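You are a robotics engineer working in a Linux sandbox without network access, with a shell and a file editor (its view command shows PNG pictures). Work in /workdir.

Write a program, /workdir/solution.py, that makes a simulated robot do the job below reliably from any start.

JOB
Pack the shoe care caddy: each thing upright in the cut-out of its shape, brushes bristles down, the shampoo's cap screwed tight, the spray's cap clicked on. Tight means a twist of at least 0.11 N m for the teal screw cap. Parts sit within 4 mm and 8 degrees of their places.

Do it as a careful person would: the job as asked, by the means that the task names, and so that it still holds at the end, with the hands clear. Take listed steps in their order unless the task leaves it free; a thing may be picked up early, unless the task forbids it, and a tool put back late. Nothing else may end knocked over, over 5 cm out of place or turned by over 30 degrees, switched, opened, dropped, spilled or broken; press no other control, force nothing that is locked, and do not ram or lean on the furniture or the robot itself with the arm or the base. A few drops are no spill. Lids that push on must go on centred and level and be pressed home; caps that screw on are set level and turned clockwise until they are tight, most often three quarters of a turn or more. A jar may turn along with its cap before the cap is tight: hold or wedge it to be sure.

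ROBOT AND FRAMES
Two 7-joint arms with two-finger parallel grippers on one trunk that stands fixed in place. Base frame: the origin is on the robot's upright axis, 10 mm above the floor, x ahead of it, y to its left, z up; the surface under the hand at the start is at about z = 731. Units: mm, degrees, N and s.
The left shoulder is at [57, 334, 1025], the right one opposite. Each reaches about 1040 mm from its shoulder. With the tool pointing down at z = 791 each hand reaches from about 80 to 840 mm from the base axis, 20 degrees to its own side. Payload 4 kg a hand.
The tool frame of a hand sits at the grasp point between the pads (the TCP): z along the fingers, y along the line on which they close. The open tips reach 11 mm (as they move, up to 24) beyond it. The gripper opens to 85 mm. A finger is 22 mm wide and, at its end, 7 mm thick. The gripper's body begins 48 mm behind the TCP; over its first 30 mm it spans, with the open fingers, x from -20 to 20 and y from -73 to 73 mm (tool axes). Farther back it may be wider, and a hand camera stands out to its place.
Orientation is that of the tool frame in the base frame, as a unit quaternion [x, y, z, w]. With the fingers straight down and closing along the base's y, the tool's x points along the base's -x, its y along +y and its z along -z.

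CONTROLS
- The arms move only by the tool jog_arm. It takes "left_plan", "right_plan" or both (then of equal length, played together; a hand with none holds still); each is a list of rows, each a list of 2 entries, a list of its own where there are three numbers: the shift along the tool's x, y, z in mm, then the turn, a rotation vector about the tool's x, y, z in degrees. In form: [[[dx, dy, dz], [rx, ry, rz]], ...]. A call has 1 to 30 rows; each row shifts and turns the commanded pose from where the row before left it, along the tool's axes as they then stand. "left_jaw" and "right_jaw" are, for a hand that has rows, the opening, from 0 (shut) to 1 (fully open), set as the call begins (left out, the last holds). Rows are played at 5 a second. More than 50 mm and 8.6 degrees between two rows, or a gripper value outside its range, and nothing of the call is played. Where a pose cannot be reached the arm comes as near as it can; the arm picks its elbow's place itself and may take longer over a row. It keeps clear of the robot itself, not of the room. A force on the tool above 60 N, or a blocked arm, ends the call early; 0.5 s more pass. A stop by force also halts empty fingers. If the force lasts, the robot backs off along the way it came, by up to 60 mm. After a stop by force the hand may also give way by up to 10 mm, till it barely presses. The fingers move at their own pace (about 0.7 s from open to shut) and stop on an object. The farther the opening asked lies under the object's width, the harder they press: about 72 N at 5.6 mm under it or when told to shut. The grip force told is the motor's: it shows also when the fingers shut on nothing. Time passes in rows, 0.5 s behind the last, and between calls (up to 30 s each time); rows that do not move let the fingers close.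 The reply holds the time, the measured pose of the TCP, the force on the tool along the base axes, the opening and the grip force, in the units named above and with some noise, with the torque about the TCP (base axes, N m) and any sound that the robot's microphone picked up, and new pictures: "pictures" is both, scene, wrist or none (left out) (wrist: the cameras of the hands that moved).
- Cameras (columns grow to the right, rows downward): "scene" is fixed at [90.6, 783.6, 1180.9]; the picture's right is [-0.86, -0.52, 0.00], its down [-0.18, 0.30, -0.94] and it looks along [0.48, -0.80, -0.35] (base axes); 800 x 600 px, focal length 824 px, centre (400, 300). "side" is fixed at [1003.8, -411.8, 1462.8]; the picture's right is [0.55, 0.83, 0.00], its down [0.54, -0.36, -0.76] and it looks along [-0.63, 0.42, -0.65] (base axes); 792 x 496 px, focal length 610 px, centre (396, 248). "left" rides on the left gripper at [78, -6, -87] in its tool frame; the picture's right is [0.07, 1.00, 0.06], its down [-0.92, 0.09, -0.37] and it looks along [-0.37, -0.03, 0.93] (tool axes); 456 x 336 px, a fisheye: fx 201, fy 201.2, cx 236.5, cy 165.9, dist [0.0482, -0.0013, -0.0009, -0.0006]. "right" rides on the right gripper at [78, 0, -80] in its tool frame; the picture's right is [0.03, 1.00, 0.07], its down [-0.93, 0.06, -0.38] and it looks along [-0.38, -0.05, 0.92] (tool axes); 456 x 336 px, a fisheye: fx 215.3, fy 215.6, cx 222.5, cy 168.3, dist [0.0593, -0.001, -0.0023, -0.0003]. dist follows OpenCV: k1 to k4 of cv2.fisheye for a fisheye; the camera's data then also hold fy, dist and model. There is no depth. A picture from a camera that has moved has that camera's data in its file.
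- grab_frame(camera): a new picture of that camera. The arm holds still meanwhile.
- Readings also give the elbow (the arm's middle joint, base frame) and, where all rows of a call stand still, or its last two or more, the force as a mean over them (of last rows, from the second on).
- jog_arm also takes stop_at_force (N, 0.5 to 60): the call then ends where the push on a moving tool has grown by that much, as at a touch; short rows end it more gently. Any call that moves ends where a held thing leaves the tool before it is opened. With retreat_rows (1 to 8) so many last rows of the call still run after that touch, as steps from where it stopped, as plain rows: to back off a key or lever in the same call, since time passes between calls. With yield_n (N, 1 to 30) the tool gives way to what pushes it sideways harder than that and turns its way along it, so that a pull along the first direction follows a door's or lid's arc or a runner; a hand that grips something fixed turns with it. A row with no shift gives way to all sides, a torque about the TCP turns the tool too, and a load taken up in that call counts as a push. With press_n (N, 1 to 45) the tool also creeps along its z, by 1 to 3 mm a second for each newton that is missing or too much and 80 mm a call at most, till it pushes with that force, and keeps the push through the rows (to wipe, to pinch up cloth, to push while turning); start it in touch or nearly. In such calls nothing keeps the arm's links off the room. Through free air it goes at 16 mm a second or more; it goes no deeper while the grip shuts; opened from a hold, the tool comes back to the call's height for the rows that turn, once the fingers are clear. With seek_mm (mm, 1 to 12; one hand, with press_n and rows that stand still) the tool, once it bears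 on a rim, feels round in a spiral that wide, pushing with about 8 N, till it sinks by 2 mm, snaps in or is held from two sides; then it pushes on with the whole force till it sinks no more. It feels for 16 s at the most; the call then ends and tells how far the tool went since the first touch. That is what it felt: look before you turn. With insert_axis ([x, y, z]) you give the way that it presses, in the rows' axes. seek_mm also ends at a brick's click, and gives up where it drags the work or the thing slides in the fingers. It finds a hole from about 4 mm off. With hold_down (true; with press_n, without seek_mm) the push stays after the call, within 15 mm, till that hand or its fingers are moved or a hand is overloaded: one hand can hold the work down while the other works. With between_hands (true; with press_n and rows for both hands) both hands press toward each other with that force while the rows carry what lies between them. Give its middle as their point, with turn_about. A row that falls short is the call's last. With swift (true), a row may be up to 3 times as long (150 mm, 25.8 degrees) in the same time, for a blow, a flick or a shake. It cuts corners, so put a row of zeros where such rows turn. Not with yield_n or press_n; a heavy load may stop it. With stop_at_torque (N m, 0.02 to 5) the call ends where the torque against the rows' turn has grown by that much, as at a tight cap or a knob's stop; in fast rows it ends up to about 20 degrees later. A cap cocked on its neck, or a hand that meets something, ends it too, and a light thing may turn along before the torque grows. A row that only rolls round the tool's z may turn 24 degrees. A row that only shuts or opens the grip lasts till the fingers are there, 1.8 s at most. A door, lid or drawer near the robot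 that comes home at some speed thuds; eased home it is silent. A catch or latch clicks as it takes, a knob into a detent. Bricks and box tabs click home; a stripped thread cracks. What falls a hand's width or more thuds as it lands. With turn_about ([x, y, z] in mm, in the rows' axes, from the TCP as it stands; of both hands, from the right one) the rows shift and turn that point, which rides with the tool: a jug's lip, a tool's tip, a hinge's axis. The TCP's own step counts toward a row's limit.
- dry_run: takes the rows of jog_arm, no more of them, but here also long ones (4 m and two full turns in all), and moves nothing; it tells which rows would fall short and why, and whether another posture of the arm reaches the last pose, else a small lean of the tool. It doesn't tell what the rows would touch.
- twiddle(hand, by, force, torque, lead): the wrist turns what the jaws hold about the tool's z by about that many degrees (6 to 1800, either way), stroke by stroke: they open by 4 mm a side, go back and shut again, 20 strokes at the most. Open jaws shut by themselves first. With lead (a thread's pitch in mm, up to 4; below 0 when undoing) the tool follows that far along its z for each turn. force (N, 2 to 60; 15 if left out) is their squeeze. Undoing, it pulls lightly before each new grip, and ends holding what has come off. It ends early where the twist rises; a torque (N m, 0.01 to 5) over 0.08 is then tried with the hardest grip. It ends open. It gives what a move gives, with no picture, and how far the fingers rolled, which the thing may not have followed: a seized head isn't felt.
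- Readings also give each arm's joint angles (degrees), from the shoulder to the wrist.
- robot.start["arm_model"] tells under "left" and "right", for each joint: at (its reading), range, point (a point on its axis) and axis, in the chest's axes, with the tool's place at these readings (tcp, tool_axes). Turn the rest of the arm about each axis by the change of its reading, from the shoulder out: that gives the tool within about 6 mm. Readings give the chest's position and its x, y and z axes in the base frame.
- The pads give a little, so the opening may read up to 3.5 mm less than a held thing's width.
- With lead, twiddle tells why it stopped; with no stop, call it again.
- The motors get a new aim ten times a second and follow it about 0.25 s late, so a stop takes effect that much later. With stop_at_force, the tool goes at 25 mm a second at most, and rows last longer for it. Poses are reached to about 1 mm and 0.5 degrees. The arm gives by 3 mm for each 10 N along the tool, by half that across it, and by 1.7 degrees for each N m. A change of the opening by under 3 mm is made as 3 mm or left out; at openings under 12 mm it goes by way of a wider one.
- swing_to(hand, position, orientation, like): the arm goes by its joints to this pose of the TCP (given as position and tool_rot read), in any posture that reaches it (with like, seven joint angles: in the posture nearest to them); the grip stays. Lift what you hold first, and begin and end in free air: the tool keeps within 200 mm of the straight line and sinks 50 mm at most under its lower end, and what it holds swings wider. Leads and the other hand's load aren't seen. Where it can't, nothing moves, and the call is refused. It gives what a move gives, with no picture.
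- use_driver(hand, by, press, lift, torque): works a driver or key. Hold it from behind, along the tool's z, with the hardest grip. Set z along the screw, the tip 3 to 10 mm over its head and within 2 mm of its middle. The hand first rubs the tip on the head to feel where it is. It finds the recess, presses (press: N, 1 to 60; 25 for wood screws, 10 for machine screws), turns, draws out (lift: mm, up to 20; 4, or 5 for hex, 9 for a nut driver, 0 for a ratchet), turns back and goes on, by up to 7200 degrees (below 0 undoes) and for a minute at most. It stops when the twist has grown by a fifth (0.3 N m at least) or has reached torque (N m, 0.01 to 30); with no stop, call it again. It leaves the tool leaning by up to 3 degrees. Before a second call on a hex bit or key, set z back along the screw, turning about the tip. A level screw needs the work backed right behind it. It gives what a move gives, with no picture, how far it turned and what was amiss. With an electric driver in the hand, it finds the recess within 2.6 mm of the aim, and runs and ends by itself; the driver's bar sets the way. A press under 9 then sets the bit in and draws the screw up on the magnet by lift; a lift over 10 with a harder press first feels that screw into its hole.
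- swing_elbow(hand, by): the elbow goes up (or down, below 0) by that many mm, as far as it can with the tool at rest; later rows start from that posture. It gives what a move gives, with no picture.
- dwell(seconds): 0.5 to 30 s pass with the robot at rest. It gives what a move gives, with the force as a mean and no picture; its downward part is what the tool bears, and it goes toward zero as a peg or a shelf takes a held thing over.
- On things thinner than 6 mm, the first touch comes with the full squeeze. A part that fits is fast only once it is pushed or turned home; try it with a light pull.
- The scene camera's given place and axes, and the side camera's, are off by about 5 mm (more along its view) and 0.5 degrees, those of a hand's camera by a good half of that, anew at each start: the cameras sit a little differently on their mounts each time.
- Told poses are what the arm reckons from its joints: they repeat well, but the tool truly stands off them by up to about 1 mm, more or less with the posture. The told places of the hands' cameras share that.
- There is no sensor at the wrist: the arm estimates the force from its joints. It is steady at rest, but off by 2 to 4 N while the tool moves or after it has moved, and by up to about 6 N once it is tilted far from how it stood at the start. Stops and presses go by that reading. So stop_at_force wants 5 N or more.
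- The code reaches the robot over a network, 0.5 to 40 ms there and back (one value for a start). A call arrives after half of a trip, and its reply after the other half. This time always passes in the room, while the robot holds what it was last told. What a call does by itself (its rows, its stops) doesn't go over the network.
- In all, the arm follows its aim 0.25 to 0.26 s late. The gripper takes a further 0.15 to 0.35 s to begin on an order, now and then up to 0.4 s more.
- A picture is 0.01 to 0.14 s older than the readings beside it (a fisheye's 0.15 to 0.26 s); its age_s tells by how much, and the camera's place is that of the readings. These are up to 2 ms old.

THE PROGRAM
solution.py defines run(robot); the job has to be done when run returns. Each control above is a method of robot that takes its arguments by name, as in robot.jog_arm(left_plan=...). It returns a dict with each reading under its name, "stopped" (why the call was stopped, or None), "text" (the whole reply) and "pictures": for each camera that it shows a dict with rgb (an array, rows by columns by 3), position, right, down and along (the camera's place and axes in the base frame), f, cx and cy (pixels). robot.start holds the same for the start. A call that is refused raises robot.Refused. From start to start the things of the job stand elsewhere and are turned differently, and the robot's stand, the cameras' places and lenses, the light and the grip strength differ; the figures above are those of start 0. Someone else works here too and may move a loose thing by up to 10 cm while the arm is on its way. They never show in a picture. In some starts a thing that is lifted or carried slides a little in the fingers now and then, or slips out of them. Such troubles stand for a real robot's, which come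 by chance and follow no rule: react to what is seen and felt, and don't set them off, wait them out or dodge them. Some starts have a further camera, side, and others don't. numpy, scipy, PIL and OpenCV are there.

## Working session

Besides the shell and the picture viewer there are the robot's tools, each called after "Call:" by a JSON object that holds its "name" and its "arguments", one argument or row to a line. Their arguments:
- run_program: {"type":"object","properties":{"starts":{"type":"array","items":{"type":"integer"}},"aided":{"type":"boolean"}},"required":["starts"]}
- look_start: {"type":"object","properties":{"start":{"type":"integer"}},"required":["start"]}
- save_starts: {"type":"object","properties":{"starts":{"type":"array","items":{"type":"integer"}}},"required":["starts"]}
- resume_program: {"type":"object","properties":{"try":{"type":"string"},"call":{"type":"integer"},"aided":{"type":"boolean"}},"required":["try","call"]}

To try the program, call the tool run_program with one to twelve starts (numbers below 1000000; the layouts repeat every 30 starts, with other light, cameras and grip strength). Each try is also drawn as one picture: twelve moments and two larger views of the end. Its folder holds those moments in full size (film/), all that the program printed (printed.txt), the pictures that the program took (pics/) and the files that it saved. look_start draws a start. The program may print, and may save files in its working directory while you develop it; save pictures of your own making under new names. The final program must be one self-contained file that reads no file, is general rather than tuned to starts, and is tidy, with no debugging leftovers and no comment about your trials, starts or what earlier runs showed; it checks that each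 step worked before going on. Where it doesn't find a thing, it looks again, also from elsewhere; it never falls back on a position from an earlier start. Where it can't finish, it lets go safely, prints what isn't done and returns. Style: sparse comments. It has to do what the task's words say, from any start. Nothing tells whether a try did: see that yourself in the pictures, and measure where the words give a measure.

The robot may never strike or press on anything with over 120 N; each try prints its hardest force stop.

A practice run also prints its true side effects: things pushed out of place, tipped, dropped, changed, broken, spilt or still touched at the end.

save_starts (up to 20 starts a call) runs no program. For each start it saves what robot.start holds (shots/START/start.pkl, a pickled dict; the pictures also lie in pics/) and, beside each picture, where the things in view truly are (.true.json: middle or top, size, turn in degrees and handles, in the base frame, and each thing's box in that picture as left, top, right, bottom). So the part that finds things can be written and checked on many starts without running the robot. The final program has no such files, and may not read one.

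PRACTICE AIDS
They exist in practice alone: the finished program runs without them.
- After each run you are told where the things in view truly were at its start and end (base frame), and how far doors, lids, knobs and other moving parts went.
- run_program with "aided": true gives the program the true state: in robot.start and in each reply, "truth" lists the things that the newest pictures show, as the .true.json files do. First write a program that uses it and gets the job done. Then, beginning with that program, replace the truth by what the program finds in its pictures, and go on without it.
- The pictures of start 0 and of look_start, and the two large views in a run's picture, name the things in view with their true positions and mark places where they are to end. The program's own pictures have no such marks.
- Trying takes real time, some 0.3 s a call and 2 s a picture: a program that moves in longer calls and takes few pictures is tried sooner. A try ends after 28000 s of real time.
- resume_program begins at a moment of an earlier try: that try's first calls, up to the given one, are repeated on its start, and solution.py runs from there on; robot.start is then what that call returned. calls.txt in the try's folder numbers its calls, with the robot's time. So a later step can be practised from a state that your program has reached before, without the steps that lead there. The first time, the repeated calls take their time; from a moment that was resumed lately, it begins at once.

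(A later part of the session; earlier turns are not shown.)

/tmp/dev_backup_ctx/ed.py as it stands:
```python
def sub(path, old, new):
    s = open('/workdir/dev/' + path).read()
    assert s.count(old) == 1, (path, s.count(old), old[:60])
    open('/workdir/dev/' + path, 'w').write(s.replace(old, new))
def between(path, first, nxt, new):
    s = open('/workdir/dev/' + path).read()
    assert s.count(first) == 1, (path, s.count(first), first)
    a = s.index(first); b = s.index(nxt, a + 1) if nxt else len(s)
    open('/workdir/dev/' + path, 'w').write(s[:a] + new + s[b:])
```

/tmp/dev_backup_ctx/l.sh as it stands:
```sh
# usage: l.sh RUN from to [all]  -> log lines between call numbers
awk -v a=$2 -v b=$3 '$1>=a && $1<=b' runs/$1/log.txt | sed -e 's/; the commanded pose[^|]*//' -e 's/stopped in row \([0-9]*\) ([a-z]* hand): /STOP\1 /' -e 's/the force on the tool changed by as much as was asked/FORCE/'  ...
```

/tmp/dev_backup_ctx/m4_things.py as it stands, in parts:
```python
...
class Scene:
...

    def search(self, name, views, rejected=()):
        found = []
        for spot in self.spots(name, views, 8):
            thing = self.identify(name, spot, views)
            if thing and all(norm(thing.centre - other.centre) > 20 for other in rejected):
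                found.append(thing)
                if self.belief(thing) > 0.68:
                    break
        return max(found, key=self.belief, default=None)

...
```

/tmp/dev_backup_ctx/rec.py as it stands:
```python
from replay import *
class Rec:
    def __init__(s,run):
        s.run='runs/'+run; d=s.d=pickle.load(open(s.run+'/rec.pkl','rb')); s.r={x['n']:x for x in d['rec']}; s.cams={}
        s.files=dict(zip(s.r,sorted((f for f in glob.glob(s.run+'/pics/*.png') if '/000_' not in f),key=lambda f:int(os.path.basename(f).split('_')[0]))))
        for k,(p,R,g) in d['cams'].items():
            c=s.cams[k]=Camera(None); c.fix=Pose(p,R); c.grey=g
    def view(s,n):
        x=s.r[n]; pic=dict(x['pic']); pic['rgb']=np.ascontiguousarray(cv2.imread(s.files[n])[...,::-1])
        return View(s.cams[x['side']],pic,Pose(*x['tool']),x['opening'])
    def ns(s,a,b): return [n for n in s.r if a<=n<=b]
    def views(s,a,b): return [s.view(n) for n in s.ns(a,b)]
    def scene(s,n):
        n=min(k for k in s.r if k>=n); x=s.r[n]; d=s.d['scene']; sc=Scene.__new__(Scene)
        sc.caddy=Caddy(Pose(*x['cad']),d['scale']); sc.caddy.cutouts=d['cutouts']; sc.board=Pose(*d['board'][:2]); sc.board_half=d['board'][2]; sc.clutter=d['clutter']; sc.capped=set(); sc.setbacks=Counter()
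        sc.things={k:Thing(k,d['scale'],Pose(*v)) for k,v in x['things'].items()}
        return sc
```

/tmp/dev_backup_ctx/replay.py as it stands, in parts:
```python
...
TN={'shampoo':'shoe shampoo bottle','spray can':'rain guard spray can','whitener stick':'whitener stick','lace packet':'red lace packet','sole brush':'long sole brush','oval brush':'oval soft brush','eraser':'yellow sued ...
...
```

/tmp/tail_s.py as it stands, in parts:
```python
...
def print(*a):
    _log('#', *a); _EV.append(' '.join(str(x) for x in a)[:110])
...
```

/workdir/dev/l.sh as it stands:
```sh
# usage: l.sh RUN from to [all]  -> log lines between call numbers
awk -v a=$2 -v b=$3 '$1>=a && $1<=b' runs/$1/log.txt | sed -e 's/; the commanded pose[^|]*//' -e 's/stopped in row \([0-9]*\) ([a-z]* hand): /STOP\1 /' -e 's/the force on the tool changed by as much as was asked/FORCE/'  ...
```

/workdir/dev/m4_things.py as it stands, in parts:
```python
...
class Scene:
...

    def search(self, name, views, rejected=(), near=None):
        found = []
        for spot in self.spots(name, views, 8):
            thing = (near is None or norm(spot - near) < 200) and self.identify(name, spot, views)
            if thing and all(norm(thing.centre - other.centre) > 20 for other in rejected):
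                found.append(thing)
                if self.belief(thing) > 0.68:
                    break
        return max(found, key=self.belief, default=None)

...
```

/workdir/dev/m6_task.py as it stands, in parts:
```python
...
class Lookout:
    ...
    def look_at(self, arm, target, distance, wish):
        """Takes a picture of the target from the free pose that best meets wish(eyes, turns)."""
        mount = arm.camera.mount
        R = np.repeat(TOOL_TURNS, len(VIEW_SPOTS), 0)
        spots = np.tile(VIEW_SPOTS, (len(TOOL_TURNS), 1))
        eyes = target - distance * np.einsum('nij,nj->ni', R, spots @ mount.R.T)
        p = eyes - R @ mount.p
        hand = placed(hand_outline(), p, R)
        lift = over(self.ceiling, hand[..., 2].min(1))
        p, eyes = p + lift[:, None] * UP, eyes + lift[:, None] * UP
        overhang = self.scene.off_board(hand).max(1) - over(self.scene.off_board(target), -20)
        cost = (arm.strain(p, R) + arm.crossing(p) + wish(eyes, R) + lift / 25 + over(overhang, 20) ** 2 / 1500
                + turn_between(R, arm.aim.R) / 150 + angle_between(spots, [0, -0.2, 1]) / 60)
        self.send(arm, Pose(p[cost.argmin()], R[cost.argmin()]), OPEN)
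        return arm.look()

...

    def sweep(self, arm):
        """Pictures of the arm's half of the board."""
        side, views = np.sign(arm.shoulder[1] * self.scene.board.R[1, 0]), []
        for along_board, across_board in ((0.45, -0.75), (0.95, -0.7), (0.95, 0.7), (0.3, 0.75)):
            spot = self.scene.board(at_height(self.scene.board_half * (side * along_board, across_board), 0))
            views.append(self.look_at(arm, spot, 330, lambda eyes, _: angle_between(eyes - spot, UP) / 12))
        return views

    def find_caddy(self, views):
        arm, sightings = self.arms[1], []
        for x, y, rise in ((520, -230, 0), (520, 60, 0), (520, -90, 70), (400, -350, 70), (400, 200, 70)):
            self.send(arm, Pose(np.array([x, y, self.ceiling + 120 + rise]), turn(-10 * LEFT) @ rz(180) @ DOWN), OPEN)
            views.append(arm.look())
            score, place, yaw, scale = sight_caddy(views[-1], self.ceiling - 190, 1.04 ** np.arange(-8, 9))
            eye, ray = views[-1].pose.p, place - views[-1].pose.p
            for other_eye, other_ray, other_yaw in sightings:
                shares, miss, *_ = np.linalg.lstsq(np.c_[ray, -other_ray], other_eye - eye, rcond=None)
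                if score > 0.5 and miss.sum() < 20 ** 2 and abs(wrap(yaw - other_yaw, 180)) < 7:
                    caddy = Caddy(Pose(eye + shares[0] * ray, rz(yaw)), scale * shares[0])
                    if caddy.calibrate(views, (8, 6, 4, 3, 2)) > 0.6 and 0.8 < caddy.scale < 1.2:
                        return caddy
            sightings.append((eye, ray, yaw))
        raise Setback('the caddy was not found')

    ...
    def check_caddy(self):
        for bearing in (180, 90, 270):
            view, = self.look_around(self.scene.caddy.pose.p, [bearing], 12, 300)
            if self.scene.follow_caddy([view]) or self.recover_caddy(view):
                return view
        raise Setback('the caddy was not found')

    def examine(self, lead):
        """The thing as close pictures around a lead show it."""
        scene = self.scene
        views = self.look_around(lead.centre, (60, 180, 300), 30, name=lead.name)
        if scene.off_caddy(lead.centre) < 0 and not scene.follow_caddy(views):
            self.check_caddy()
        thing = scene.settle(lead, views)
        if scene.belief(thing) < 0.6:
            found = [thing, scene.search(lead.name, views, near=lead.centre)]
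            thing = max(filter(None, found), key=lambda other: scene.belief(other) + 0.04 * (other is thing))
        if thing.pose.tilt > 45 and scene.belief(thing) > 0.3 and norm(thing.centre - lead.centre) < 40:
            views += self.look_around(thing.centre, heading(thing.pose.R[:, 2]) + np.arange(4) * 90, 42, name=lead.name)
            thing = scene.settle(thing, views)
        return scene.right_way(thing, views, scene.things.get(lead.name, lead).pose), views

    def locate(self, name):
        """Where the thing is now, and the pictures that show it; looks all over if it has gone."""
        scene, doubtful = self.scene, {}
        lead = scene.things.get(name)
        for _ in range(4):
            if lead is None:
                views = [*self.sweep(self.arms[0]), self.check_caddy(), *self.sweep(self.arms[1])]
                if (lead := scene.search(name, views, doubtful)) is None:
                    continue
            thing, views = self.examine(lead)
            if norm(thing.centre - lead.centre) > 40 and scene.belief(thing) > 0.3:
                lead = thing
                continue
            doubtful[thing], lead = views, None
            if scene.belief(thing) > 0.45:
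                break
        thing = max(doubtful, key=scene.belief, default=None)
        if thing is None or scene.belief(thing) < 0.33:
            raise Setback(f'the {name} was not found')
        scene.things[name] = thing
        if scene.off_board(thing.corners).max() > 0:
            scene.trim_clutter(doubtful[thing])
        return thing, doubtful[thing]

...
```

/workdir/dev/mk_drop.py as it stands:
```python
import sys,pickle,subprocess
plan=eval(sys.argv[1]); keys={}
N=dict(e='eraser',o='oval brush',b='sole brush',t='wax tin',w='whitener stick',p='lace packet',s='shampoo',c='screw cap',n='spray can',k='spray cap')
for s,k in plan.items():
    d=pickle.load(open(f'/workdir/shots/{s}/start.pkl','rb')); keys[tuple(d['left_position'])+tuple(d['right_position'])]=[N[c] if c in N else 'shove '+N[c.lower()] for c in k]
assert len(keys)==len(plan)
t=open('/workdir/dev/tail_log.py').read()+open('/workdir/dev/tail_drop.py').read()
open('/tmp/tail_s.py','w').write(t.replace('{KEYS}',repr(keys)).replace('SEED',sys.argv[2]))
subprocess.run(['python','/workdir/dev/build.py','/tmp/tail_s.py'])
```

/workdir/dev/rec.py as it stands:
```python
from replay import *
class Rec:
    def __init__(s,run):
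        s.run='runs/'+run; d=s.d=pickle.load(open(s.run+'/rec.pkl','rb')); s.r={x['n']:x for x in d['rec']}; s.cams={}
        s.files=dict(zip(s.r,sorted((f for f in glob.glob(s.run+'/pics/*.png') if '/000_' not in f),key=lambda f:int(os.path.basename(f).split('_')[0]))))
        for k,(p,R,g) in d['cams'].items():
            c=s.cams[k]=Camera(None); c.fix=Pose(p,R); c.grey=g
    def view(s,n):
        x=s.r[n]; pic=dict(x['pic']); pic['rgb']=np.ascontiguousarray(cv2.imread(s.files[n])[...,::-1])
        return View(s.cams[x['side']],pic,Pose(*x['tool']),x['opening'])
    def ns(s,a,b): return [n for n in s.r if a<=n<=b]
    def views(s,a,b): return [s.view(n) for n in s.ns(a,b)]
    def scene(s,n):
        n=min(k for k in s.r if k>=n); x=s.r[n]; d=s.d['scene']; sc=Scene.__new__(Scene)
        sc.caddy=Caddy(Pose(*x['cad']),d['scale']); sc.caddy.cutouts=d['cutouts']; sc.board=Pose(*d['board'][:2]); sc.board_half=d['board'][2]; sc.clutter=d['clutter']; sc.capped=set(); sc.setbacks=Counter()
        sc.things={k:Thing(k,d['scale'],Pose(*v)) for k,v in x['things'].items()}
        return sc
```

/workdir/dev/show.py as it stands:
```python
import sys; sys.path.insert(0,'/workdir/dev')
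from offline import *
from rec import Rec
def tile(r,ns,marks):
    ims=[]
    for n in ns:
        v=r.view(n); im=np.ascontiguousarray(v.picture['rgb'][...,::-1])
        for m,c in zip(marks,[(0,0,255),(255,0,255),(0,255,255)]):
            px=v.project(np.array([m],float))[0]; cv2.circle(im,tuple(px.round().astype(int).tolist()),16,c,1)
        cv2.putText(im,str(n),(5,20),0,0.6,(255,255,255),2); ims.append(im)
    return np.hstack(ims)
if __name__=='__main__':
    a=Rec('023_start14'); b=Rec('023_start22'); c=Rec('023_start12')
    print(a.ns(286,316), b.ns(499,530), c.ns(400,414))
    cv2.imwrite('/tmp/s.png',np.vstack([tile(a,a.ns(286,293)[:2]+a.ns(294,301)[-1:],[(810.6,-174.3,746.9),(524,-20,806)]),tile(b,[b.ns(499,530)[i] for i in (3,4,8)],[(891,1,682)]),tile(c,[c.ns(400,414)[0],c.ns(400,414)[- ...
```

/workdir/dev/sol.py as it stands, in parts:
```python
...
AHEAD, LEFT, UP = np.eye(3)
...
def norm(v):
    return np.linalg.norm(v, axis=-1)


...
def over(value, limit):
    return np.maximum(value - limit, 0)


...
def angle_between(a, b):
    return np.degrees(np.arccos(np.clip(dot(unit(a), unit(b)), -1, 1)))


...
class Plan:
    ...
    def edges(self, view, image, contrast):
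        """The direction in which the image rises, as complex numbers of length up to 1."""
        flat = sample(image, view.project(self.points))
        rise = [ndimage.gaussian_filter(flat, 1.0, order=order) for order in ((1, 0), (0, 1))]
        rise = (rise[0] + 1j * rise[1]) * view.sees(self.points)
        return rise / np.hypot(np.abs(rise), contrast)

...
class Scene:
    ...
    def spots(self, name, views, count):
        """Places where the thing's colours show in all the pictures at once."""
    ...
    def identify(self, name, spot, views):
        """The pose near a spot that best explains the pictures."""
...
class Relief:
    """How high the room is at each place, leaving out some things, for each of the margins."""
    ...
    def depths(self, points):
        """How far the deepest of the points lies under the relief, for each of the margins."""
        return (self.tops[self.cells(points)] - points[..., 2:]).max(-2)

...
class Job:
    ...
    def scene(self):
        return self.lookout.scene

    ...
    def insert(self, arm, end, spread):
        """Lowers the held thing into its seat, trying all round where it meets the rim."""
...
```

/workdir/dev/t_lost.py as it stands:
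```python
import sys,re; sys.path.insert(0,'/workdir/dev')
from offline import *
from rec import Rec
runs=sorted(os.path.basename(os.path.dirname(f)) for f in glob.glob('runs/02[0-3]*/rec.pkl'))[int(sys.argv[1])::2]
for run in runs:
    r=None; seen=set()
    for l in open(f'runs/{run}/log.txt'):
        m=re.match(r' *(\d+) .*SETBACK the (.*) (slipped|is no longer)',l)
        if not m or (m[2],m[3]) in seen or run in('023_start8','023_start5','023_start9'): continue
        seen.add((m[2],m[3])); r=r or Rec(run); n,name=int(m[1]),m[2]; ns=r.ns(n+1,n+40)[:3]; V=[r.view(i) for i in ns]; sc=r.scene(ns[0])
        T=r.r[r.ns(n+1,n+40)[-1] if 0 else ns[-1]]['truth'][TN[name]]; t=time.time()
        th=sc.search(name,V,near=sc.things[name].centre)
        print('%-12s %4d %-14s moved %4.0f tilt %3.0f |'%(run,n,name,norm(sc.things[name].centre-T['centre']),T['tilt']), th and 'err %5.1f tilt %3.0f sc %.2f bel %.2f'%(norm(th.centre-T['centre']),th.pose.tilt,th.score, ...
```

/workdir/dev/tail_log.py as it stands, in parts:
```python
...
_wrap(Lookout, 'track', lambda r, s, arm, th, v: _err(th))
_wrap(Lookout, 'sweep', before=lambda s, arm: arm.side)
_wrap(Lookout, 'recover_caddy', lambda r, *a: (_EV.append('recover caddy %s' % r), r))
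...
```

```bash
cd /workdir; export OMP_NUM_THREADS=1 OPENBLAS_NUM_THREADS=1; sed 's/,near=sc.things\[name\].centre//' dev/t_lost.py > dev/t_lost2.py; (python dev/t_lost2.py 0 > /tmp/a.txt & python dev/t_lost2.py 1 > /tmp/b.txt; wait); sort /tmp/a.txt /tmp/b.txt > /tmp/lost2.txt; diff <(sed 's/ [0-9.]*s$//' /tmp/lost1.txt) <(sed 's/ [0-9.]*s$//' /tmp/lost2.txt); cat > /tmp/g.py <<'EOF'
import sys; sys.path.insert(0,'/workdir/dev')
from show import *
r=Rec('021_start8'); ns=r.ns(83,120)[:3]; V=[r.view(i) for i in ns]; sc=r.scene(ns[0]); name='oval brush'; T=np.array(r.r[ns[-1]]['truth'][TN[name]]['centre'],float)
print(T,[s.round() for s in sc.spots(name,V,8)])
th=sc.identify(name,T+9*UP,V); print(th.centre,th.score)
cv2.imwrite('/tmp/s.png',tile(r,ns,[T]))
EOF
python /tmp/g.py; sh dev/l.sh 021_start8 80 140 | cut -c1-170 | head
```

```text
10c10
< 021_start8     82 oval brush     moved   62 tilt   0 | err 112.5 tilt  37 sc 0.29 bel 0.29
---
> 021_start8     82 oval brush     moved   62 tilt   0 | err 443.2 tilt  88 sc 0.45 bel 0.41
20c20
< 022_start18   591 spray cap      moved  222 tilt  90 | err 366.8 tilt   3 sc 0.38 bel 0.38
---
> 022_start18   591 spray cap      moved  222 tilt  90 | err   0.7 tilt  90 sc 0.75 bel 0.71
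[635. 107. 699.] [array([ 509., -280.,  691.]), array([ 557., -268.,  716.]), array([ 623., -190.,  716.]), array([ 461., -292.,  680.]), array([ 593., -238.,  716.]), array([665.,  20., 740.]), array([ 725., -208.,  691.]), array([ 473., -376.,  705.])]
[635.47 103.96 699.8 ] 0.44742361743533776
 80 179.7 < track oval brush at [581.8 139.6 699.4] tilt 0 sc 0.78 | err [-46.2 27.6 0.4] tilt 0 yaw -1.3
 82 180.7 ! SETBACK the oval brush is no longer where it was
 92 201.2 < examine lace packet at [ 760.8 -273.7 709.4] tilt 0 sc 0.86 | err [-0.2 -0.7 0.4] tilt 0 yaw -0.7 belief 0.86 
 92 201.2 > reach_for right cost 0.0 w 30.7 grasp [ 0. 0. 55.] lean 0/0 end [ 743. -282. 683.]
 94 203.5 < track lace packet at [ 760.8 -273.8 709.8] tilt 0 sc 0.86 | err [-0.2 -0.8 0.8] tilt 0 yaw -0.8
 96 204.7 < track lace packet at [ 760.8 -273.8 709.8] tilt 0 sc 0.86 | err [-0.2 -0.8 0.8] tilt 0 yaw -0.6
 98 206.7 < track lace packet at [ 760.8 -273.8 709.8] tilt 0 sc 0.86 | err [-0.2 -0.8 0.8] tilt 0 yaw -0.8
 106 217.8 > advance === eraser
 116 243.3 < examine eraser at [498.5 110.7 698.6] tilt 0 sc 0.89 | err [-0.5 0.7 0.6] tilt 0 yaw 0.6 belief 0.89 
 116 243.3 > reach_for right cost 1.0 w 21.5 grasp [ 0. 0. 44.] lean 0/0 end [692. -85. 694.]
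```

View /tmp/s.png

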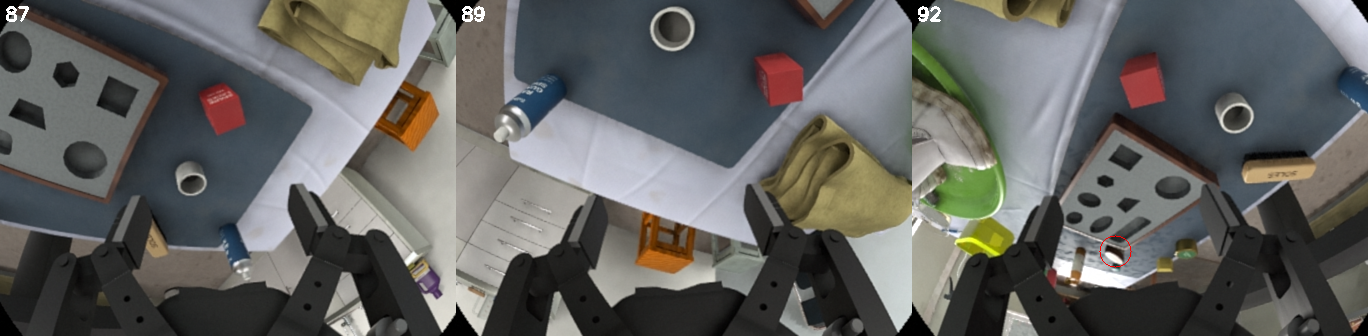

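```bash
cd /workdir/dev; export OMP_NUM_THREADS=1 OPENBLAS_NUM_THREADS=1; mv t_lost2.py t_lost.py; python - <<'EOF'
from ed import *
sub('m4_things.py',"rejected=(), near=None):","rejected=()):")
sub('m4_things.py',"(near is None or norm(spot - near) < 200) and self.identify","self.identify")
sub('m6_task.py',", near=lead.centre)]",")]")
between('m6_task.py','    def sweep(self, arm):','    def find_caddy(','''    def sweep(self, arm, spread=1.0):
        """Pictures of the arm's half of the board; with more spread they look out over its long edges."""
        side, views = np.sign(arm.shoulder[1] * self.scene.board.R[1, 0]), []
        for x, y in np.array([(0.45, -0.75), (0.95, -0.7), (0.95, 0.7), (0.3, 0.75)]) * self.scene.board_half:
            spot, eye = self.scene.board(np.array([(side * x, y * spread, 0), (side * x, y / spread, 330)]))
            views.append(self.look_at(arm, spot, 330, lambda eyes, _: angle_between(eyes - spot, eye - spot) / 12))
        return views

''')
sub('m6_task.py','''        lead = scene.things.get(name)
        for _ in range(4):
            if lead is None:
                views = [*self.sweep(self.arms[0]), self.check_caddy(), *self.sweep(self.arms[1])]
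''','''        lead = scene.things.get(name)
        for spread in (1.0, 1.0, 2.0, 1.4, 2.0):
            if lead is None:
                views = [*self.sweep(self.arms[0], spread), self.check_caddy(), *self.sweep(self.arms[1], spread)]
''')
sub('m6_task.py',"        lift = over(self.ceiling, hand[..., 2].min(1))\n","        lift = np.maximum(over(self.ceiling, hand[..., 2].min(1)), Relief(self.scene).depths(hand)[:, -1])\n")
sub('tail_log.py',"before=lambda s, arm: arm.side)","before=lambda s, arm, *a: arm.side)")
EOF
cd ..; python dev/mk_drop.py "{22:'tn',5:'EN',8:'BC',9:'TK',14:'nc',6:'cwk',7:'pck',10:'tsk'}" 1
```

```text
solution.py 2211 lines
```

Call:
{"name": "run_program", "arguments": {
  "starts": [22,5,8,9,14,6,7,10],
  "aided": true
}}

```text
start 22: the program ran to its end; ended at 6282 s after 2713 calls; force stops 0; side effects: none; picture: runs/024_start22/film.png
truly, at the start (base frame, mm): shoe care caddy middle [652.0, -199.0, 688.0], turned -82.0 degrees; shoe shampoo bottle middle [649.0, 88.0, 721.0], turned -27.0 degrees; rain guard spray can middle [707.0, -402.0, 728.0], turned -113.0 degrees; whitener stick middle [655.0, -8.0, 711.0], turned 108.0 degrees; red lace packet middle [580.0, -554.0, 701.0], turned 62.0 degrees; long sole brush middle [603.0, -431.0, 691.0], turned -24.0 degrees; oval soft brush middle [746.0, 103.0, 691.0], turned -73.0 degrees; yellow suede eraser middle [462.0, -160.0, 690.0], turned -93.0 degrees; leather wax tin middle [465.0, -103.0, 689.0], turned 151.0 degrees; teal screw cap middle [779.0, -9.0, 683.0], turned -179.0 degrees; white spray cap middle [454.0, -326.0, 689.0], turned -97.0 degrees; dish soap flip lid middle [894.0, 192.0, 913.0], turned to 88.0 degrees (shut 0.0, open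 150.0); green brush pot middle [793.0, 217.0, 705.0], turned 84.0 degrees; care kit work board middle [611.0, -206.0, 669.0], turned -96.0 degrees; red brush pot middle [786.0, 311.0, 705.0], turned 84.0 degrees
truly, at the end (base frame, mm): shoe care caddy middle [652.0, -198.0, 688.0], turned -83.0 degrees; shoe shampoo bottle middle [689.0, -108.0, 732.0], turned -85.0 degrees; rain guard spray can middle [881.0, -79.0, 682.0], turned 147.0 degrees; whitener stick middle [705.0, -230.0, 722.0], turned 158.0 degrees; red lace packet middle [711.0, -284.0, 712.0], turned 97.0 degrees; long sole brush middle [596.0, -150.0, 702.0], turned -83.0 degrees; oval soft brush middle [642.0, -127.0, 702.0], turned -83.0 degrees; yellow suede eraser middle [650.0, -212.0, 702.0], turned -83.0 degrees; leather wax tin middle [629.0, -287.0, 700.0], turned 46.0 degrees; teal screw cap middle [689.0, -108.0, 776.0], turned 170.0 degrees; white spray cap middle [454.0, -326.0, 689.0], turned -97.0 degrees
truly, parts that move: dish soap flip lid turns from 0 (shut) to 150 (open) degrees: 88 at the start, 88 to 88 on the way, 88 at the end; white left trainer tongue turns from 0 (shut) to 150 (open) degrees: 45.9 at the start, 45.8 to 45.9 on the way, 45.8 at the end
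calls 2713 t 6282 real 5105 cpu 1054 | 172! wax tin slipped | 209! wax tin is no longer where it was | twist 0.52 | 442! spray can slipped | draw_free spray can | 718! fingers did not meet spray can | draw_free spray can | 995! fingers did not meet spray can | draw_free spray can*3 | 1564! fingers did not meet spray can | 1702! fingers did not meet spray can | draw_free spray can*6 | 2689! fingers did not meet spray can | Not done: spray can (the fingers did not meet the spray can). | Not done: spray cap (not in its place).

start 5: the program ran to its end; ended at 1623 s after 853 calls; force stops 0; side effects: none; picture: runs/024_start5/film.png
truly, at the start (base frame, mm): shoe care caddy middle [639.0, -22.0, 791.0], turned -85.0 degrees; shoe shampoo bottle middle [727.0, 335.0, 829.0], turned 48.0 degrees; rain guard spray can middle [751.0, -314.0, 837.0], turned -25.0 degrees; whitener stick middle [744.0, 288.0, 817.0], turned -98.0 degrees; red lace packet middle [459.0, -269.0, 806.0], turned -87.0 degrees; long sole brush middle [539.0, -245.0, 795.0], turned 125.0 degrees; oval soft brush middle [412.0, -28.0, 795.0], turned -90.0 degrees; yellow suede eraser middle [435.0, 130.0, 794.0], turned -25.0 degrees; leather wax tin middle [562.0, 236.0, 792.0], turned -115.0 degrees; teal screw cap middle [605.0, 336.0, 785.0], turned -146.0 degrees; white spray cap middle [419.0, -156.0, 792.0], turned 93.0 degrees; care kit work board middle [587.0, -17.0, 769.0], turned -88.0 degrees; red brush pot middle [648.0, 585.0, 811.0], turned 74.0 degrees; dish soap flip lid middle [846.0, 546.0, 1042.0], turned to 88.0 degrees (shut 0.0, open 150.0); green brush pot middle [745.0, 516.0, 811.0], turned 85.0 degrees; dish soap bottle middle [866.0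, 533.0, 892.0], turned 147.0 degrees
truly, at the end (base frame, mm): shoe care caddy middle [642.0, 90.0, 791.0], turned -89.0 degrees; shoe shampoo bottle middle [696.0, 189.0, 842.0], turned 88.0 degrees; rain guard spray can middle [697.0, 110.0, 850.0], turned 67.0 degrees; whitener stick middle [697.0, 46.0, 830.0], turned -28.0 degrees; red lace packet middle [698.0, -16.0, 818.0], turned -89.0 degrees; long sole brush middle [583.0, 153.0, 808.0], turned 91.0 degrees; oval soft brush middle [641.0, 172.0, 808.0], turned -89.0 degrees; yellow suede eraser middle [638.0, 74.0, 807.0], turned -89.0 degrees; leather wax tin middle [603.0, -8.0, 805.0], turned -112.0 degrees; teal screw cap middle [696.0, 189.0, 892.0], turned -147.0 degrees; white spray cap middle [697.0, 110.0, 902.0], turned 93.0 degrees; red brush pot middle [648.0, 585.0, 811.0], turned 74.0 degrees; green brush pot middle [745.0, 516.0, 811.0], turned 85.0 degrees; dish soap flip lid middle [846.0, 546.0, 1042.0], turned to 88.0 degrees (shut 0.0, open 150.0)
truly, parts that move: dish soap flip lid turns from 0 (shut) to 150 (open) degrees: 88 at the start, 88 to 88 on the way, 88 at the end; white left trainer tongue turns from 0 (shut) to 150 (open) degrees: 45.9 at the start, 45.9 to 45.9 on the way, 45.9 at the end
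calls 853 t 1623 real 1552 cpu 149 | shoved [-6. 66.  0.] | recover caddy True | ax tin gap 14 | twist 0.18 | shoved [-6. 91.  0.] | recover caddy True | ay can gap -11 | 488! fingers met something on their way to sp | 570! spray can is no longer where it was | ay can gap 28 | ay can gap 27*5 | ay can gap 26*6 | slid ay can 6 | slid ay can 4 | ay can gap 26*6 | 757! spray can did not go into its place | slid ay can 0 | ay can gap 11 | press home | heard: snap | The caddy is packed and both caps are on.

start 8: the program ran to its end; ended at 964 s after 490 calls; force stops 0; side effects: none; picture: runs/024_start8/film.png
truly, at the start (base frame, mm): shoe care caddy middle [698.0, -73.0, 696.0], turned -97.0 degrees; shoe shampoo bottle middle [699.0, 192.0, 729.0], turned 106.0 degrees; rain guard spray can middle [549.0, -407.0, 736.0], turned -150.0 degrees; whitener stick middle [788.0, 128.0, 719.0], turned -53.0 degrees; red lace packet middle [761.0, -273.0, 709.0], turned -45.0 degrees; long sole brush middle [541.0, -260.0, 699.0], turned 35.0 degrees; oval soft brush middle [582.0, 139.0, 699.0], turned 139.0 degrees; yellow suede eraser middle [499.0, 110.0, 698.0], turned -152.0 degrees; leather wax tin middle [506.0, 11.0, 697.0], turned 147.0 degrees; teal screw cap middle [589.0, 221.0, 691.0], turned -1.0 degrees; white spray cap middle [654.0, -403.0, 697.0], turned -89.0 degrees; red brush pot middle [758.0, 479.0, 714.0], turned 90.0 degrees; green brush pot middle [801.0, 373.0, 714.0], turned 50.0 degrees; dish soap flip lid middle [888.0, 379.0, 920.0], turned to 88.0 degrees (shut 0.0, open 150.0); care kit work board middle [645.0, -57.0, 677.0], turned -90.0 degrees; dish soap bottle middle [901.0, 394.0, 787.0], turned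 -129.0 degrees
truly, at the end (base frame, mm): shoe care caddy middle [703.0, -95.0, 696.0], turned -95.0 degrees; shoe shampoo bottle middle [758.0, -15.0, 740.0], turned 82.0 degrees; rain guard spray can middle [752.0, -83.0, 747.0], turned 55.0 degrees; whitener stick middle [748.0, -138.0, 730.0], turned -95.0 degrees; red lace packet middle [743.0, -191.0, 720.0], turned -95.0 degrees; long sole brush middle [658.0, -35.0, 710.0], turned -95.0 degrees; oval soft brush middle [708.0, -24.0, 710.0], turned 85.0 degrees; yellow suede eraser middle [697.0, -107.0, 710.0], turned -95.0 degrees; leather wax tin middle [660.0, -177.0, 708.0], turned 157.0 degrees; teal screw cap middle [758.0, -15.0, 784.0], turned -143.0 degrees; white spray cap middle [752.0, -83.0, 792.0], turned 25.0 degrees; red brush pot middle [758.0, 479.0, 714.0], turned 90.0 degrees
truly, parts that move: dish soap flip lid turns from 0 (shut) to 150 (open) degrees: 88 at the start, 88 to 88 on the way, 88 at the end; white left trainer tongue turns from 0 (shut) to 150 (open) degrees: 45.9 at the start, 45.9 to 45.9 on the way, 45.9 at the end
calls 490 t 964 real 901 cpu 28 | shoved [ 8. 65.  0.] | slid  brush 1 | recover caddy True | shoved [-14. -90.  -0.] | 289! screw cap is no longer where it was | recover caddy True | twist -0.02 | twist 0.01*2 | twist 0.52 | press home | heard: snap | The caddy is packed and both caps are on.

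start 9: the program ran to its end; ended at 902 s after 457 calls; force stops 0; side effects: none; picture: runs/024_start9/film.png
truly, at the start (base frame, mm): shoe care caddy middle [648.0, -210.0, 794.0], turned 82.0 degrees; shoe shampoo bottle middle [625.0, 47.0, 832.0], turned 165.0 degrees; rain guard spray can middle [534.0, -544.0, 840.0], turned 107.0 degrees; whitener stick middle [542.0, 110.0, 820.0], turned 1.0 degrees; red lace packet middle [492.0, -365.0, 808.0], turned -8.0 degrees; long sole brush middle [421.0, -565.0, 798.0], turned -167.0 degrees; oval soft brush middle [429.0, 28.0, 798.0], turned -133.0 degrees; yellow suede eraser middle [530.0, 36.0, 797.0], turned 65.0 degrees; leather wax tin middle [561.0, 240.0, 795.0], turned -53.0 degrees; teal screw cap middle [456.0, 181.0, 788.0], turned -15.0 degrees; white spray cap middle [724.0, -530.0, 795.0], turned -51.0 degrees; care kit work board middle [573.0, -156.0, 772.0], turned -91.0 degrees; green brush pot middle [709.0, 333.0, 813.0], turned 45.0 degrees; dish soap flip lid middle [837.0, 297.0, 1070.0], turned to 88.0 degrees (shut 0.0, open 150.0)
truly, at the end (base frame, mm): shoe care caddy middle [643.0, -280.0, 794.0], turned 84.0 degrees; shoe shampoo bottle middle [578.0, -372.0, 845.0], turned 82.0 degrees; rain guard spray can middle [587.0, -294.0, 853.0], turned 162.0 degrees; whitener stick middle [592.0, -230.0, 833.0], turned -35.0 degrees; red lace packet middle [598.0, -169.0, 821.0], turned -6.0 degrees; long sole brush middle [695.0, -349.0, 811.0], turned -96.0 degrees; oval soft brush middle [635.0, -362.0, 811.0], turned -96.0 degrees; yellow suede eraser middle [649.0, -265.0, 810.0], turned 84.0 degrees; leather wax tin middle [692.0, -186.0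, 808.0], turned -44.0 degrees; teal screw cap middle [578.0, -372.0, 895.0], turned -8.0 degrees; white spray cap middle [587.0, -294.0, 905.0], turned -27.0 degrees; red brush pot middle [690.0, 459.0, 813.0], turned 69.0 degrees; green brush pot middle [709.0, 333.0, 813.0], turned 45.0 degrees
truly, parts that move: dish soap flip lid turns from 0 (shut) to 150 (open) degrees: 88 at the start, 88 to 88 on the way, 88 at the end; white left trainer tongue turns from 0 (shut) to 150 (open) degrees: 45.9 at the start, 45.9 to 45.9 on the way, 45.9 at the end
calls 457 t 902 real 848 cpu 42 | no shove | twist -0.01 | twist 0.39 | shoved [-13. -90.  -0.] | recover caddy False | 393! spray cap could not be brought over its  | recover caddy True | press home | heard: snap | The caddy is packed and both caps are on.

start 14: the program ran to its end; ended at 917 s after 482 calls; force stops 0; side effects: none; picture: runs/024_start14/film.png
truly, at the start (base frame, mm): shoe care caddy middle [568.0, -74.0, 770.0], turned -76.0 degrees; shoe shampoo bottle middle [639.0, 169.0, 807.0], turned 32.0 degrees; rain guard spray can middle [617.0, -459.0, 814.0], turned 103.0 degrees; whitener stick middle [518.0, 141.0, 795.0], turned 26.0 degrees; red lace packet middle [435.0, -135.0, 784.0], turned 117.0 degrees; long sole brush middle [356.0, -180.0, 774.0], turned -88.0 degrees; oval soft brush middle [572.0, 244.0, 774.0], turned -90.0 degrees; yellow suede eraser middle [374.0, -57.0, 773.0], turned 109.0 degrees; leather wax tin middle [395.0, -313.0, 771.0], turned 32.0 degrees; teal screw cap middle [322.0, 42.0, 764.0], turned 44.0 degrees; white spray cap middle [681.0, -305.0, 771.0], turned -17.0 degrees; care kit work board middle [510.0, -96.0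, 749.0], turned -84.0 degrees; white left trainer tongue middle [881.0, -112.0, 890.0], turned to 45.9 degrees (shut 0.0, open 150.0); green brush pot middle [605.0, 410.0, 783.0], turned 96.0 degrees
truly, at the end (base frame, mm): shoe care caddy middle [568.0, -75.0, 770.0], turned -76.0 degrees; shoe shampoo bottle middle [597.0, 30.0, 819.0], turned 102.0 degrees; rain guard spray can middle [616.0, -44.0, 827.0], turned 85.0 degrees; whitener stick middle [630.0, -103.0, 808.0], turned 44.0 degrees; red lace packet middle [645.0, -161.0, 796.0], turned 104.0 degrees; long sole brush middle [499.0, -29.0, 786.0], turned -76.0 degrees; oval soft brush middle [548.0, 4.0, 786.0], turned -76.0 degrees; yellow suede eraser middle [567.0, -90.0, 785.0], turned -76.0 degrees; leather wax tin middle [553.0, -176.0, 783.0], turned 31.0 degrees; teal screw cap middle [597.0, 30.0, 868.0], turned 112.0 degrees; white spray cap middle [616.0, -44.0, 877.0], turned -14.0 degrees; red brush pot middle [529.0, 487.0, 783.0], turned 118.0 degrees; green brush pot middle [605.0, 410.0, 783.0], turned 96.0 degrees; dish soap bottle middle [723.0, 412.0, 867.0], turned -117.0 degrees
truly, parts that move: white left trainer tongue turns from 0 (shut) to 150 (open) degrees: 45.9 at the start, 45.9 to 45.9 on the way, 45.9 at the end; dish soap flip lid turns from 0 (shut) to 150 (open) degrees: 88 at the start, 88 to 88 on the way, 88 at the end
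calls 482 t 917 real 858 cpu 31 | ax tin gap 7 | 288! screw cap slipped | twist 0.01*2 | twist 0.03 | twist 0.50 | 397! spray can slipped | press home | heard: snap | The caddy is packed and both caps are on.

start 6: the program ran to its end; ended at 1379 s after 643 calls; force stops 0; side effects: none; picture: runs/024_start6/film.png
truly, at the start (base frame, mm): shoe care caddy middle [562.0, 41.0, 768.0], turned 11.0 degrees; shoe shampoo bottle middle [640.0, 408.0, 805.0], turned -74.0 degrees; rain guard spray can middle [706.0, -190.0, 813.0], turned -38.0 degrees; whitener stick middle [677.0, 244.0, 794.0], turned 52.0 degrees; red lace packet middle [592.0, -390.0, 759.0], turned -90.0 degrees; long sole brush middle [679.0, -267.0, 772.0], turned -30.0 degrees; oval soft brush middle [347.0, 309.0, 772.0], turned 14.0 degrees; yellow suede eraser middle [404.0, -255.0, 771.0], turned -160.0 degrees; leather wax tin middle [412.0, -184.0, 770.0], turned -96.0 degrees; teal screw cap middle [497.0, 406.0, 763.0], turned 108.0 degrees; white spray cap middle [369.0, -56.0, 769.0], turned 34.0 degrees; green brush pot middle [657.0, 556.0, 788.0], turned 86.0 degrees; care kit work board middle [530.0, 56.0, 748.0], turned -84.0 degrees; dish soap bottle middle [776.0, 599.0, 877.0], turned -176.0 degrees; red brush pot middle [595.0, 662.0, 788.0], turned 96.0 degrees; yellow soap tub middle [838.0, 450.0, 786.0], turned 125.0 degrees
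truly, at the end (base frame, mm): shoe care caddy middle [562.0, 40.0, 768.0], turned 11.0 degrees; shoe shampoo bottle middle [458.0, 74.0, 818.0], turned 9.0 degrees; rain guard spray can middle [533.0, 89.0, 825.0], turned -11.0 degrees; whitener stick middle [594.0, 101.0, 806.0], turned 132.0 degrees; red lace packet middle [652.0, 113.0, 795.0], turned -169.0 degrees; long sole brush middle [513.0, -27.0, 785.0], turned 11.0 degrees; oval soft brush middle [484.0, 25.0, 785.0], turned 11.0 degrees; yellow suede eraser middle [576.0, 38.0, 784.0], turned 11.0 degrees; leather wax tin middle [662.0, 20.0, 782.0], turned -26.0 degrees; teal screw cap middle [458.0, 74.0, 866.0], turned 101.0 degrees; white spray cap middle [829.0, -7.0, 763.0], turned 27.0 degrees; white left trainer tongue middle [897.0, 37.0, 892.0], turned to 45.8 degrees (shut 0.0, open 150.0); white left trainer middle [930.0, 35.0, 827.0], turned -169.0 degrees; care kit work board middle [530.0, 56.0, 748.0], turned -84.0 degrees; olive towel middle [989.0, -227.0, 783.0], its own corners [[826.0, -332.0, 772.0], [792.0, -183.0, 754.0], [820.0, -182.0, 783.0], [821.0, -333.0, 783.0]], 16% lying open; green wash tray middle [1041.0, 174.0, 764.0], turned 96.0 degrees
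truly, parts that move: white left trainer tongue turns from 0 (shut) to 150 (open) degrees: 45.8 at the start, 45.8 to 45.8 on the way, 45.8 at the end; dish soap flip lid turns from 0 (shut) to 150 (open) degrees: 88 at the start, 88 to 88 on the way, 88 at the end
calls 643 t 1379 real 1267 cpu 120 | 200! whitener stick slipped | 380! screw cap slipped | twist 0.44 | 514! spray cap slipped | 546! spray cap was not found | 578! spray cap was not found | 611! spray cap was not found | 643! spray cap was not found |                   ^^^^^^^^^^^^^^^^^^^^^^^^^^^^^^^^^^^^^^^
RuntimeError: too many setbacks

start 7: the program ran to its end; ended at 1300 s after 650 calls; force stops 0; side effects: kit spray cap on the floor; picture: runs/024_start7/film.png
truly, at the start (base frame, mm): shoe care caddy middle [648.0, 25.0, 703.0], turned 97.0 degrees; shoe shampoo bottle middle [452.0, 212.0, 736.0], turned -138.0 degrees; rain guard spray can middle [509.0, -290.0, 743.0], turned -76.0 degrees; whitener stick middle [500.0, 158.0, 726.0], turned 173.0 degrees; red lace packet middle [506.0, -111.0, 716.0], turned 161.0 degrees; long sole brush middle [619.0, -286.0, 707.0], turned -7.0 degrees; oval soft brush middle [552.0, 367.0, 707.0], turned 97.0 degrees; yellow suede eraser middle [440.0, 22.0, 706.0], turned -78.0 degrees; leather wax tin middle [484.0, 70.0, 704.0], turned -78.0 degrees; teal screw cap middle [422.0, 276.0, 698.0], turned -151.0 degrees; white spray cap middle [661.0, -223.0, 704.0], turned -22.0 degrees; green brush pot middle [652.0, 513.0, 719.0], turned 133.0 degrees; care kit work board middle [579.0, 69.0, 684.0], turned -86.0 degrees; dish soap bottle middle [794.0, 543.0, 792.0], turned -162.0 degrees; red brush pot middle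 [660.0, 614.0, 719.0], turned 94.0 degrees; yellow soap tub middle [854.0, 406.0, 722.0], turned 139.0 degrees
truly, at the end (base frame, mm): shoe care caddy middle [651.0, 25.0, 703.0], turned 95.0 degrees; shoe shampoo bottle middle [610.0, -64.0, 748.0], turned 92.0 degrees; rain guard spray can middle [603.0, 5.0, 755.0], turned -87.0 degrees; whitener stick middle [599.0, 60.0, 737.0], turned 155.0 degrees; red lace packet middle [594.0, 114.0, 727.0], turned 95.0 degrees; long sole brush middle [705.0, -26.0, 718.0], turned 95.0 degrees; oval soft brush middle [657.0, -47.0, 718.0], turned 95.0 degrees; yellow suede eraser middle [653.0, 39.0, 717.0], turned 95.0 degrees; leather wax tin middle [678.0, 114.0, 715.0], turned -72.0 degrees; teal screw cap middle [610.0, -64.0, 792.0], turned -134.0 degrees; white spray cap middle [1668.0, -478.0, 27.0], turned -3.0 degrees; white left trainer tongue middle [907.0, 35.0, 819.0], turned to 45.9 degrees (shut 0.0, open 150.0); white left trainer middle [937.0, 32.0, 758.0], turned -171.0 degrees; olive towel middle [985.0, -203.0, 716.0], its own corners [[834.0, -293.0, 707.0], [807.0, -157.0, 691.0], [833.0, -157.0, 716.0], [830.0, -293.0, 717.0]], 16% lying open; care kit work board middle [579.0, 69.0, 684.0], turned -86.0 degrees; green wash tray middle [1046.0, 158.0, 700.0], turned 94.0 degrees
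truly, parts that move: white left trainer tongue turns from 0 (shut) to 150 (open) degrees: 45.9 at the start, 45.9 to 45.9 on the way, 45.9 at the end; dish soap flip lid turns from 0 (shut) to 150 (open) degrees: 88 at the start, 88 to 88 on the way, 88 at the end
calls 650 t 1300 real 1158 cpu 109 | 223! lace packet slipped | 310! screw cap slipped | twist 0.00 | twist 0.05 | twist 0.54 | heard: thud*2 | 450! spray cap slipped | 504! spray cap was not found | 561! spray cap was not found | 617! spray cap was not found | 650! spray cap was not found |                   ^^^^^^^^^^^^^^^^^^^^^^^^^^^^^^^^^^^^^^^
RuntimeError: too many setbacks

start 10: the program ran to its end; ended at 1517 s after 785 calls; force stops 0; side effects: none; picture: runs/024_start10/film.png
truly, at the start (base frame, mm): shoe care caddy middle [576.0, -78.0, 733.0], turned -89.0 degrees; shoe shampoo bottle middle [680.0, 118.0, 768.0], turned -152.0 degrees; rain guard spray can middle [367.0, -257.0, 775.0], turned -113.0 degrees; whitener stick middle [360.0, 190.0, 757.0], turned -148.0 degrees; red lace packet middle [596.0, -370.0, 747.0], turned -98.0 degrees; long sole brush middle [422.0, -100.0, 737.0], turned 59.0 degrees; oval soft brush middle [500.0, 119.0, 737.0], turned -17.0 degrees; yellow suede eraser middle [657.0, -259.0, 736.0], turned -31.0 degrees; leather wax tin middle [494.0, 278.0, 734.0], turned -43.0 degrees; teal screw cap middle [711.0, -32.0, 720.0], turned -98.0 degrees; white spray cap middle [460.0, -360.0, 734.0], turned 105.0 degrees; dish soap flip lid middle [747.0, 412.0, 967.0], turned to 88.0 degrees (shut 0.0, open 150.0); green brush pot middle [629.0, 385.0, 748.0], turned 61.0 degrees; care kit work board middle [512.0, -73.0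, 714.0], turned -90.0 degrees; dish soap bottle middle [766.0, 419.0, 828.0], turned -158.0 degrees; red brush pot middle [633.0, 488.0, 748.0], turned 90.0 degrees
truly, at the end (base frame, mm): shoe care caddy middle [576.0, -78.0, 733.0], turned -89.0 degrees; shoe shampoo bottle middle [625.0, 12.0, 780.0], turned 88.0 degrees; rain guard spray can middle [626.0, -59.0, 787.0], turned -112.0 degrees; whitener stick middle [627.0, -117.0, 769.0], turned -150.0 degrees; red lace packet middle [627.0, -174.0, 758.0], turned -89.0 degrees; long sole brush middle [523.0, -20.0, 749.0], turned 91.0 degrees; oval soft brush middle [575.0, -3.0, 749.0], turned -89.0 degrees; yellow suede eraser middle [572.0, -92.0, 748.0], turned -89.0 degrees; leather wax tin middle [540.0, -168.0, 746.0], turned -49.0 degrees; teal screw cap middle [625.0, 12.0, 826.0], turned -140.0 degrees; white spray cap middle [626.0, -59.0, 834.0], turned -10.0 degrees; red brush pot middle [633.0, 488.0, 748.0], turned 90.0 degrees; dish soap flip lid middle [747.0, 412.0, 967.0], turned to 88.0 degrees (shut 0.0, open 150.0); green brush pot middle [629.0, 385.0, 748.0], turned 61.0 degrees; dish soap bottle middle [766.0, 419.0, 828.0], turned -158.0 degrees
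truly, parts that move: dish soap flip lid turns from 0 (shut) to 150 (open) degrees: 88 at the start, 88 to 88 on the way, 88 at the end; white left trainer tongue turns from 0 (shut) to 150 (open) degrees: 45.9 at the start, 45.9 to 45.9 on the way, 45.9 at the end
calls 785 t 1517 real 1368 cpu 87 | 169! wax tin slipped |  stick gap 12 | packet gap 13 | 334! shampoo slipped | twist 0.02 | twist 0.14 | twist 0.26 | 619! spray cap slipped | slid ay cap 2 | press home | heard: snap | The caddy is packed and both caps are on.
```

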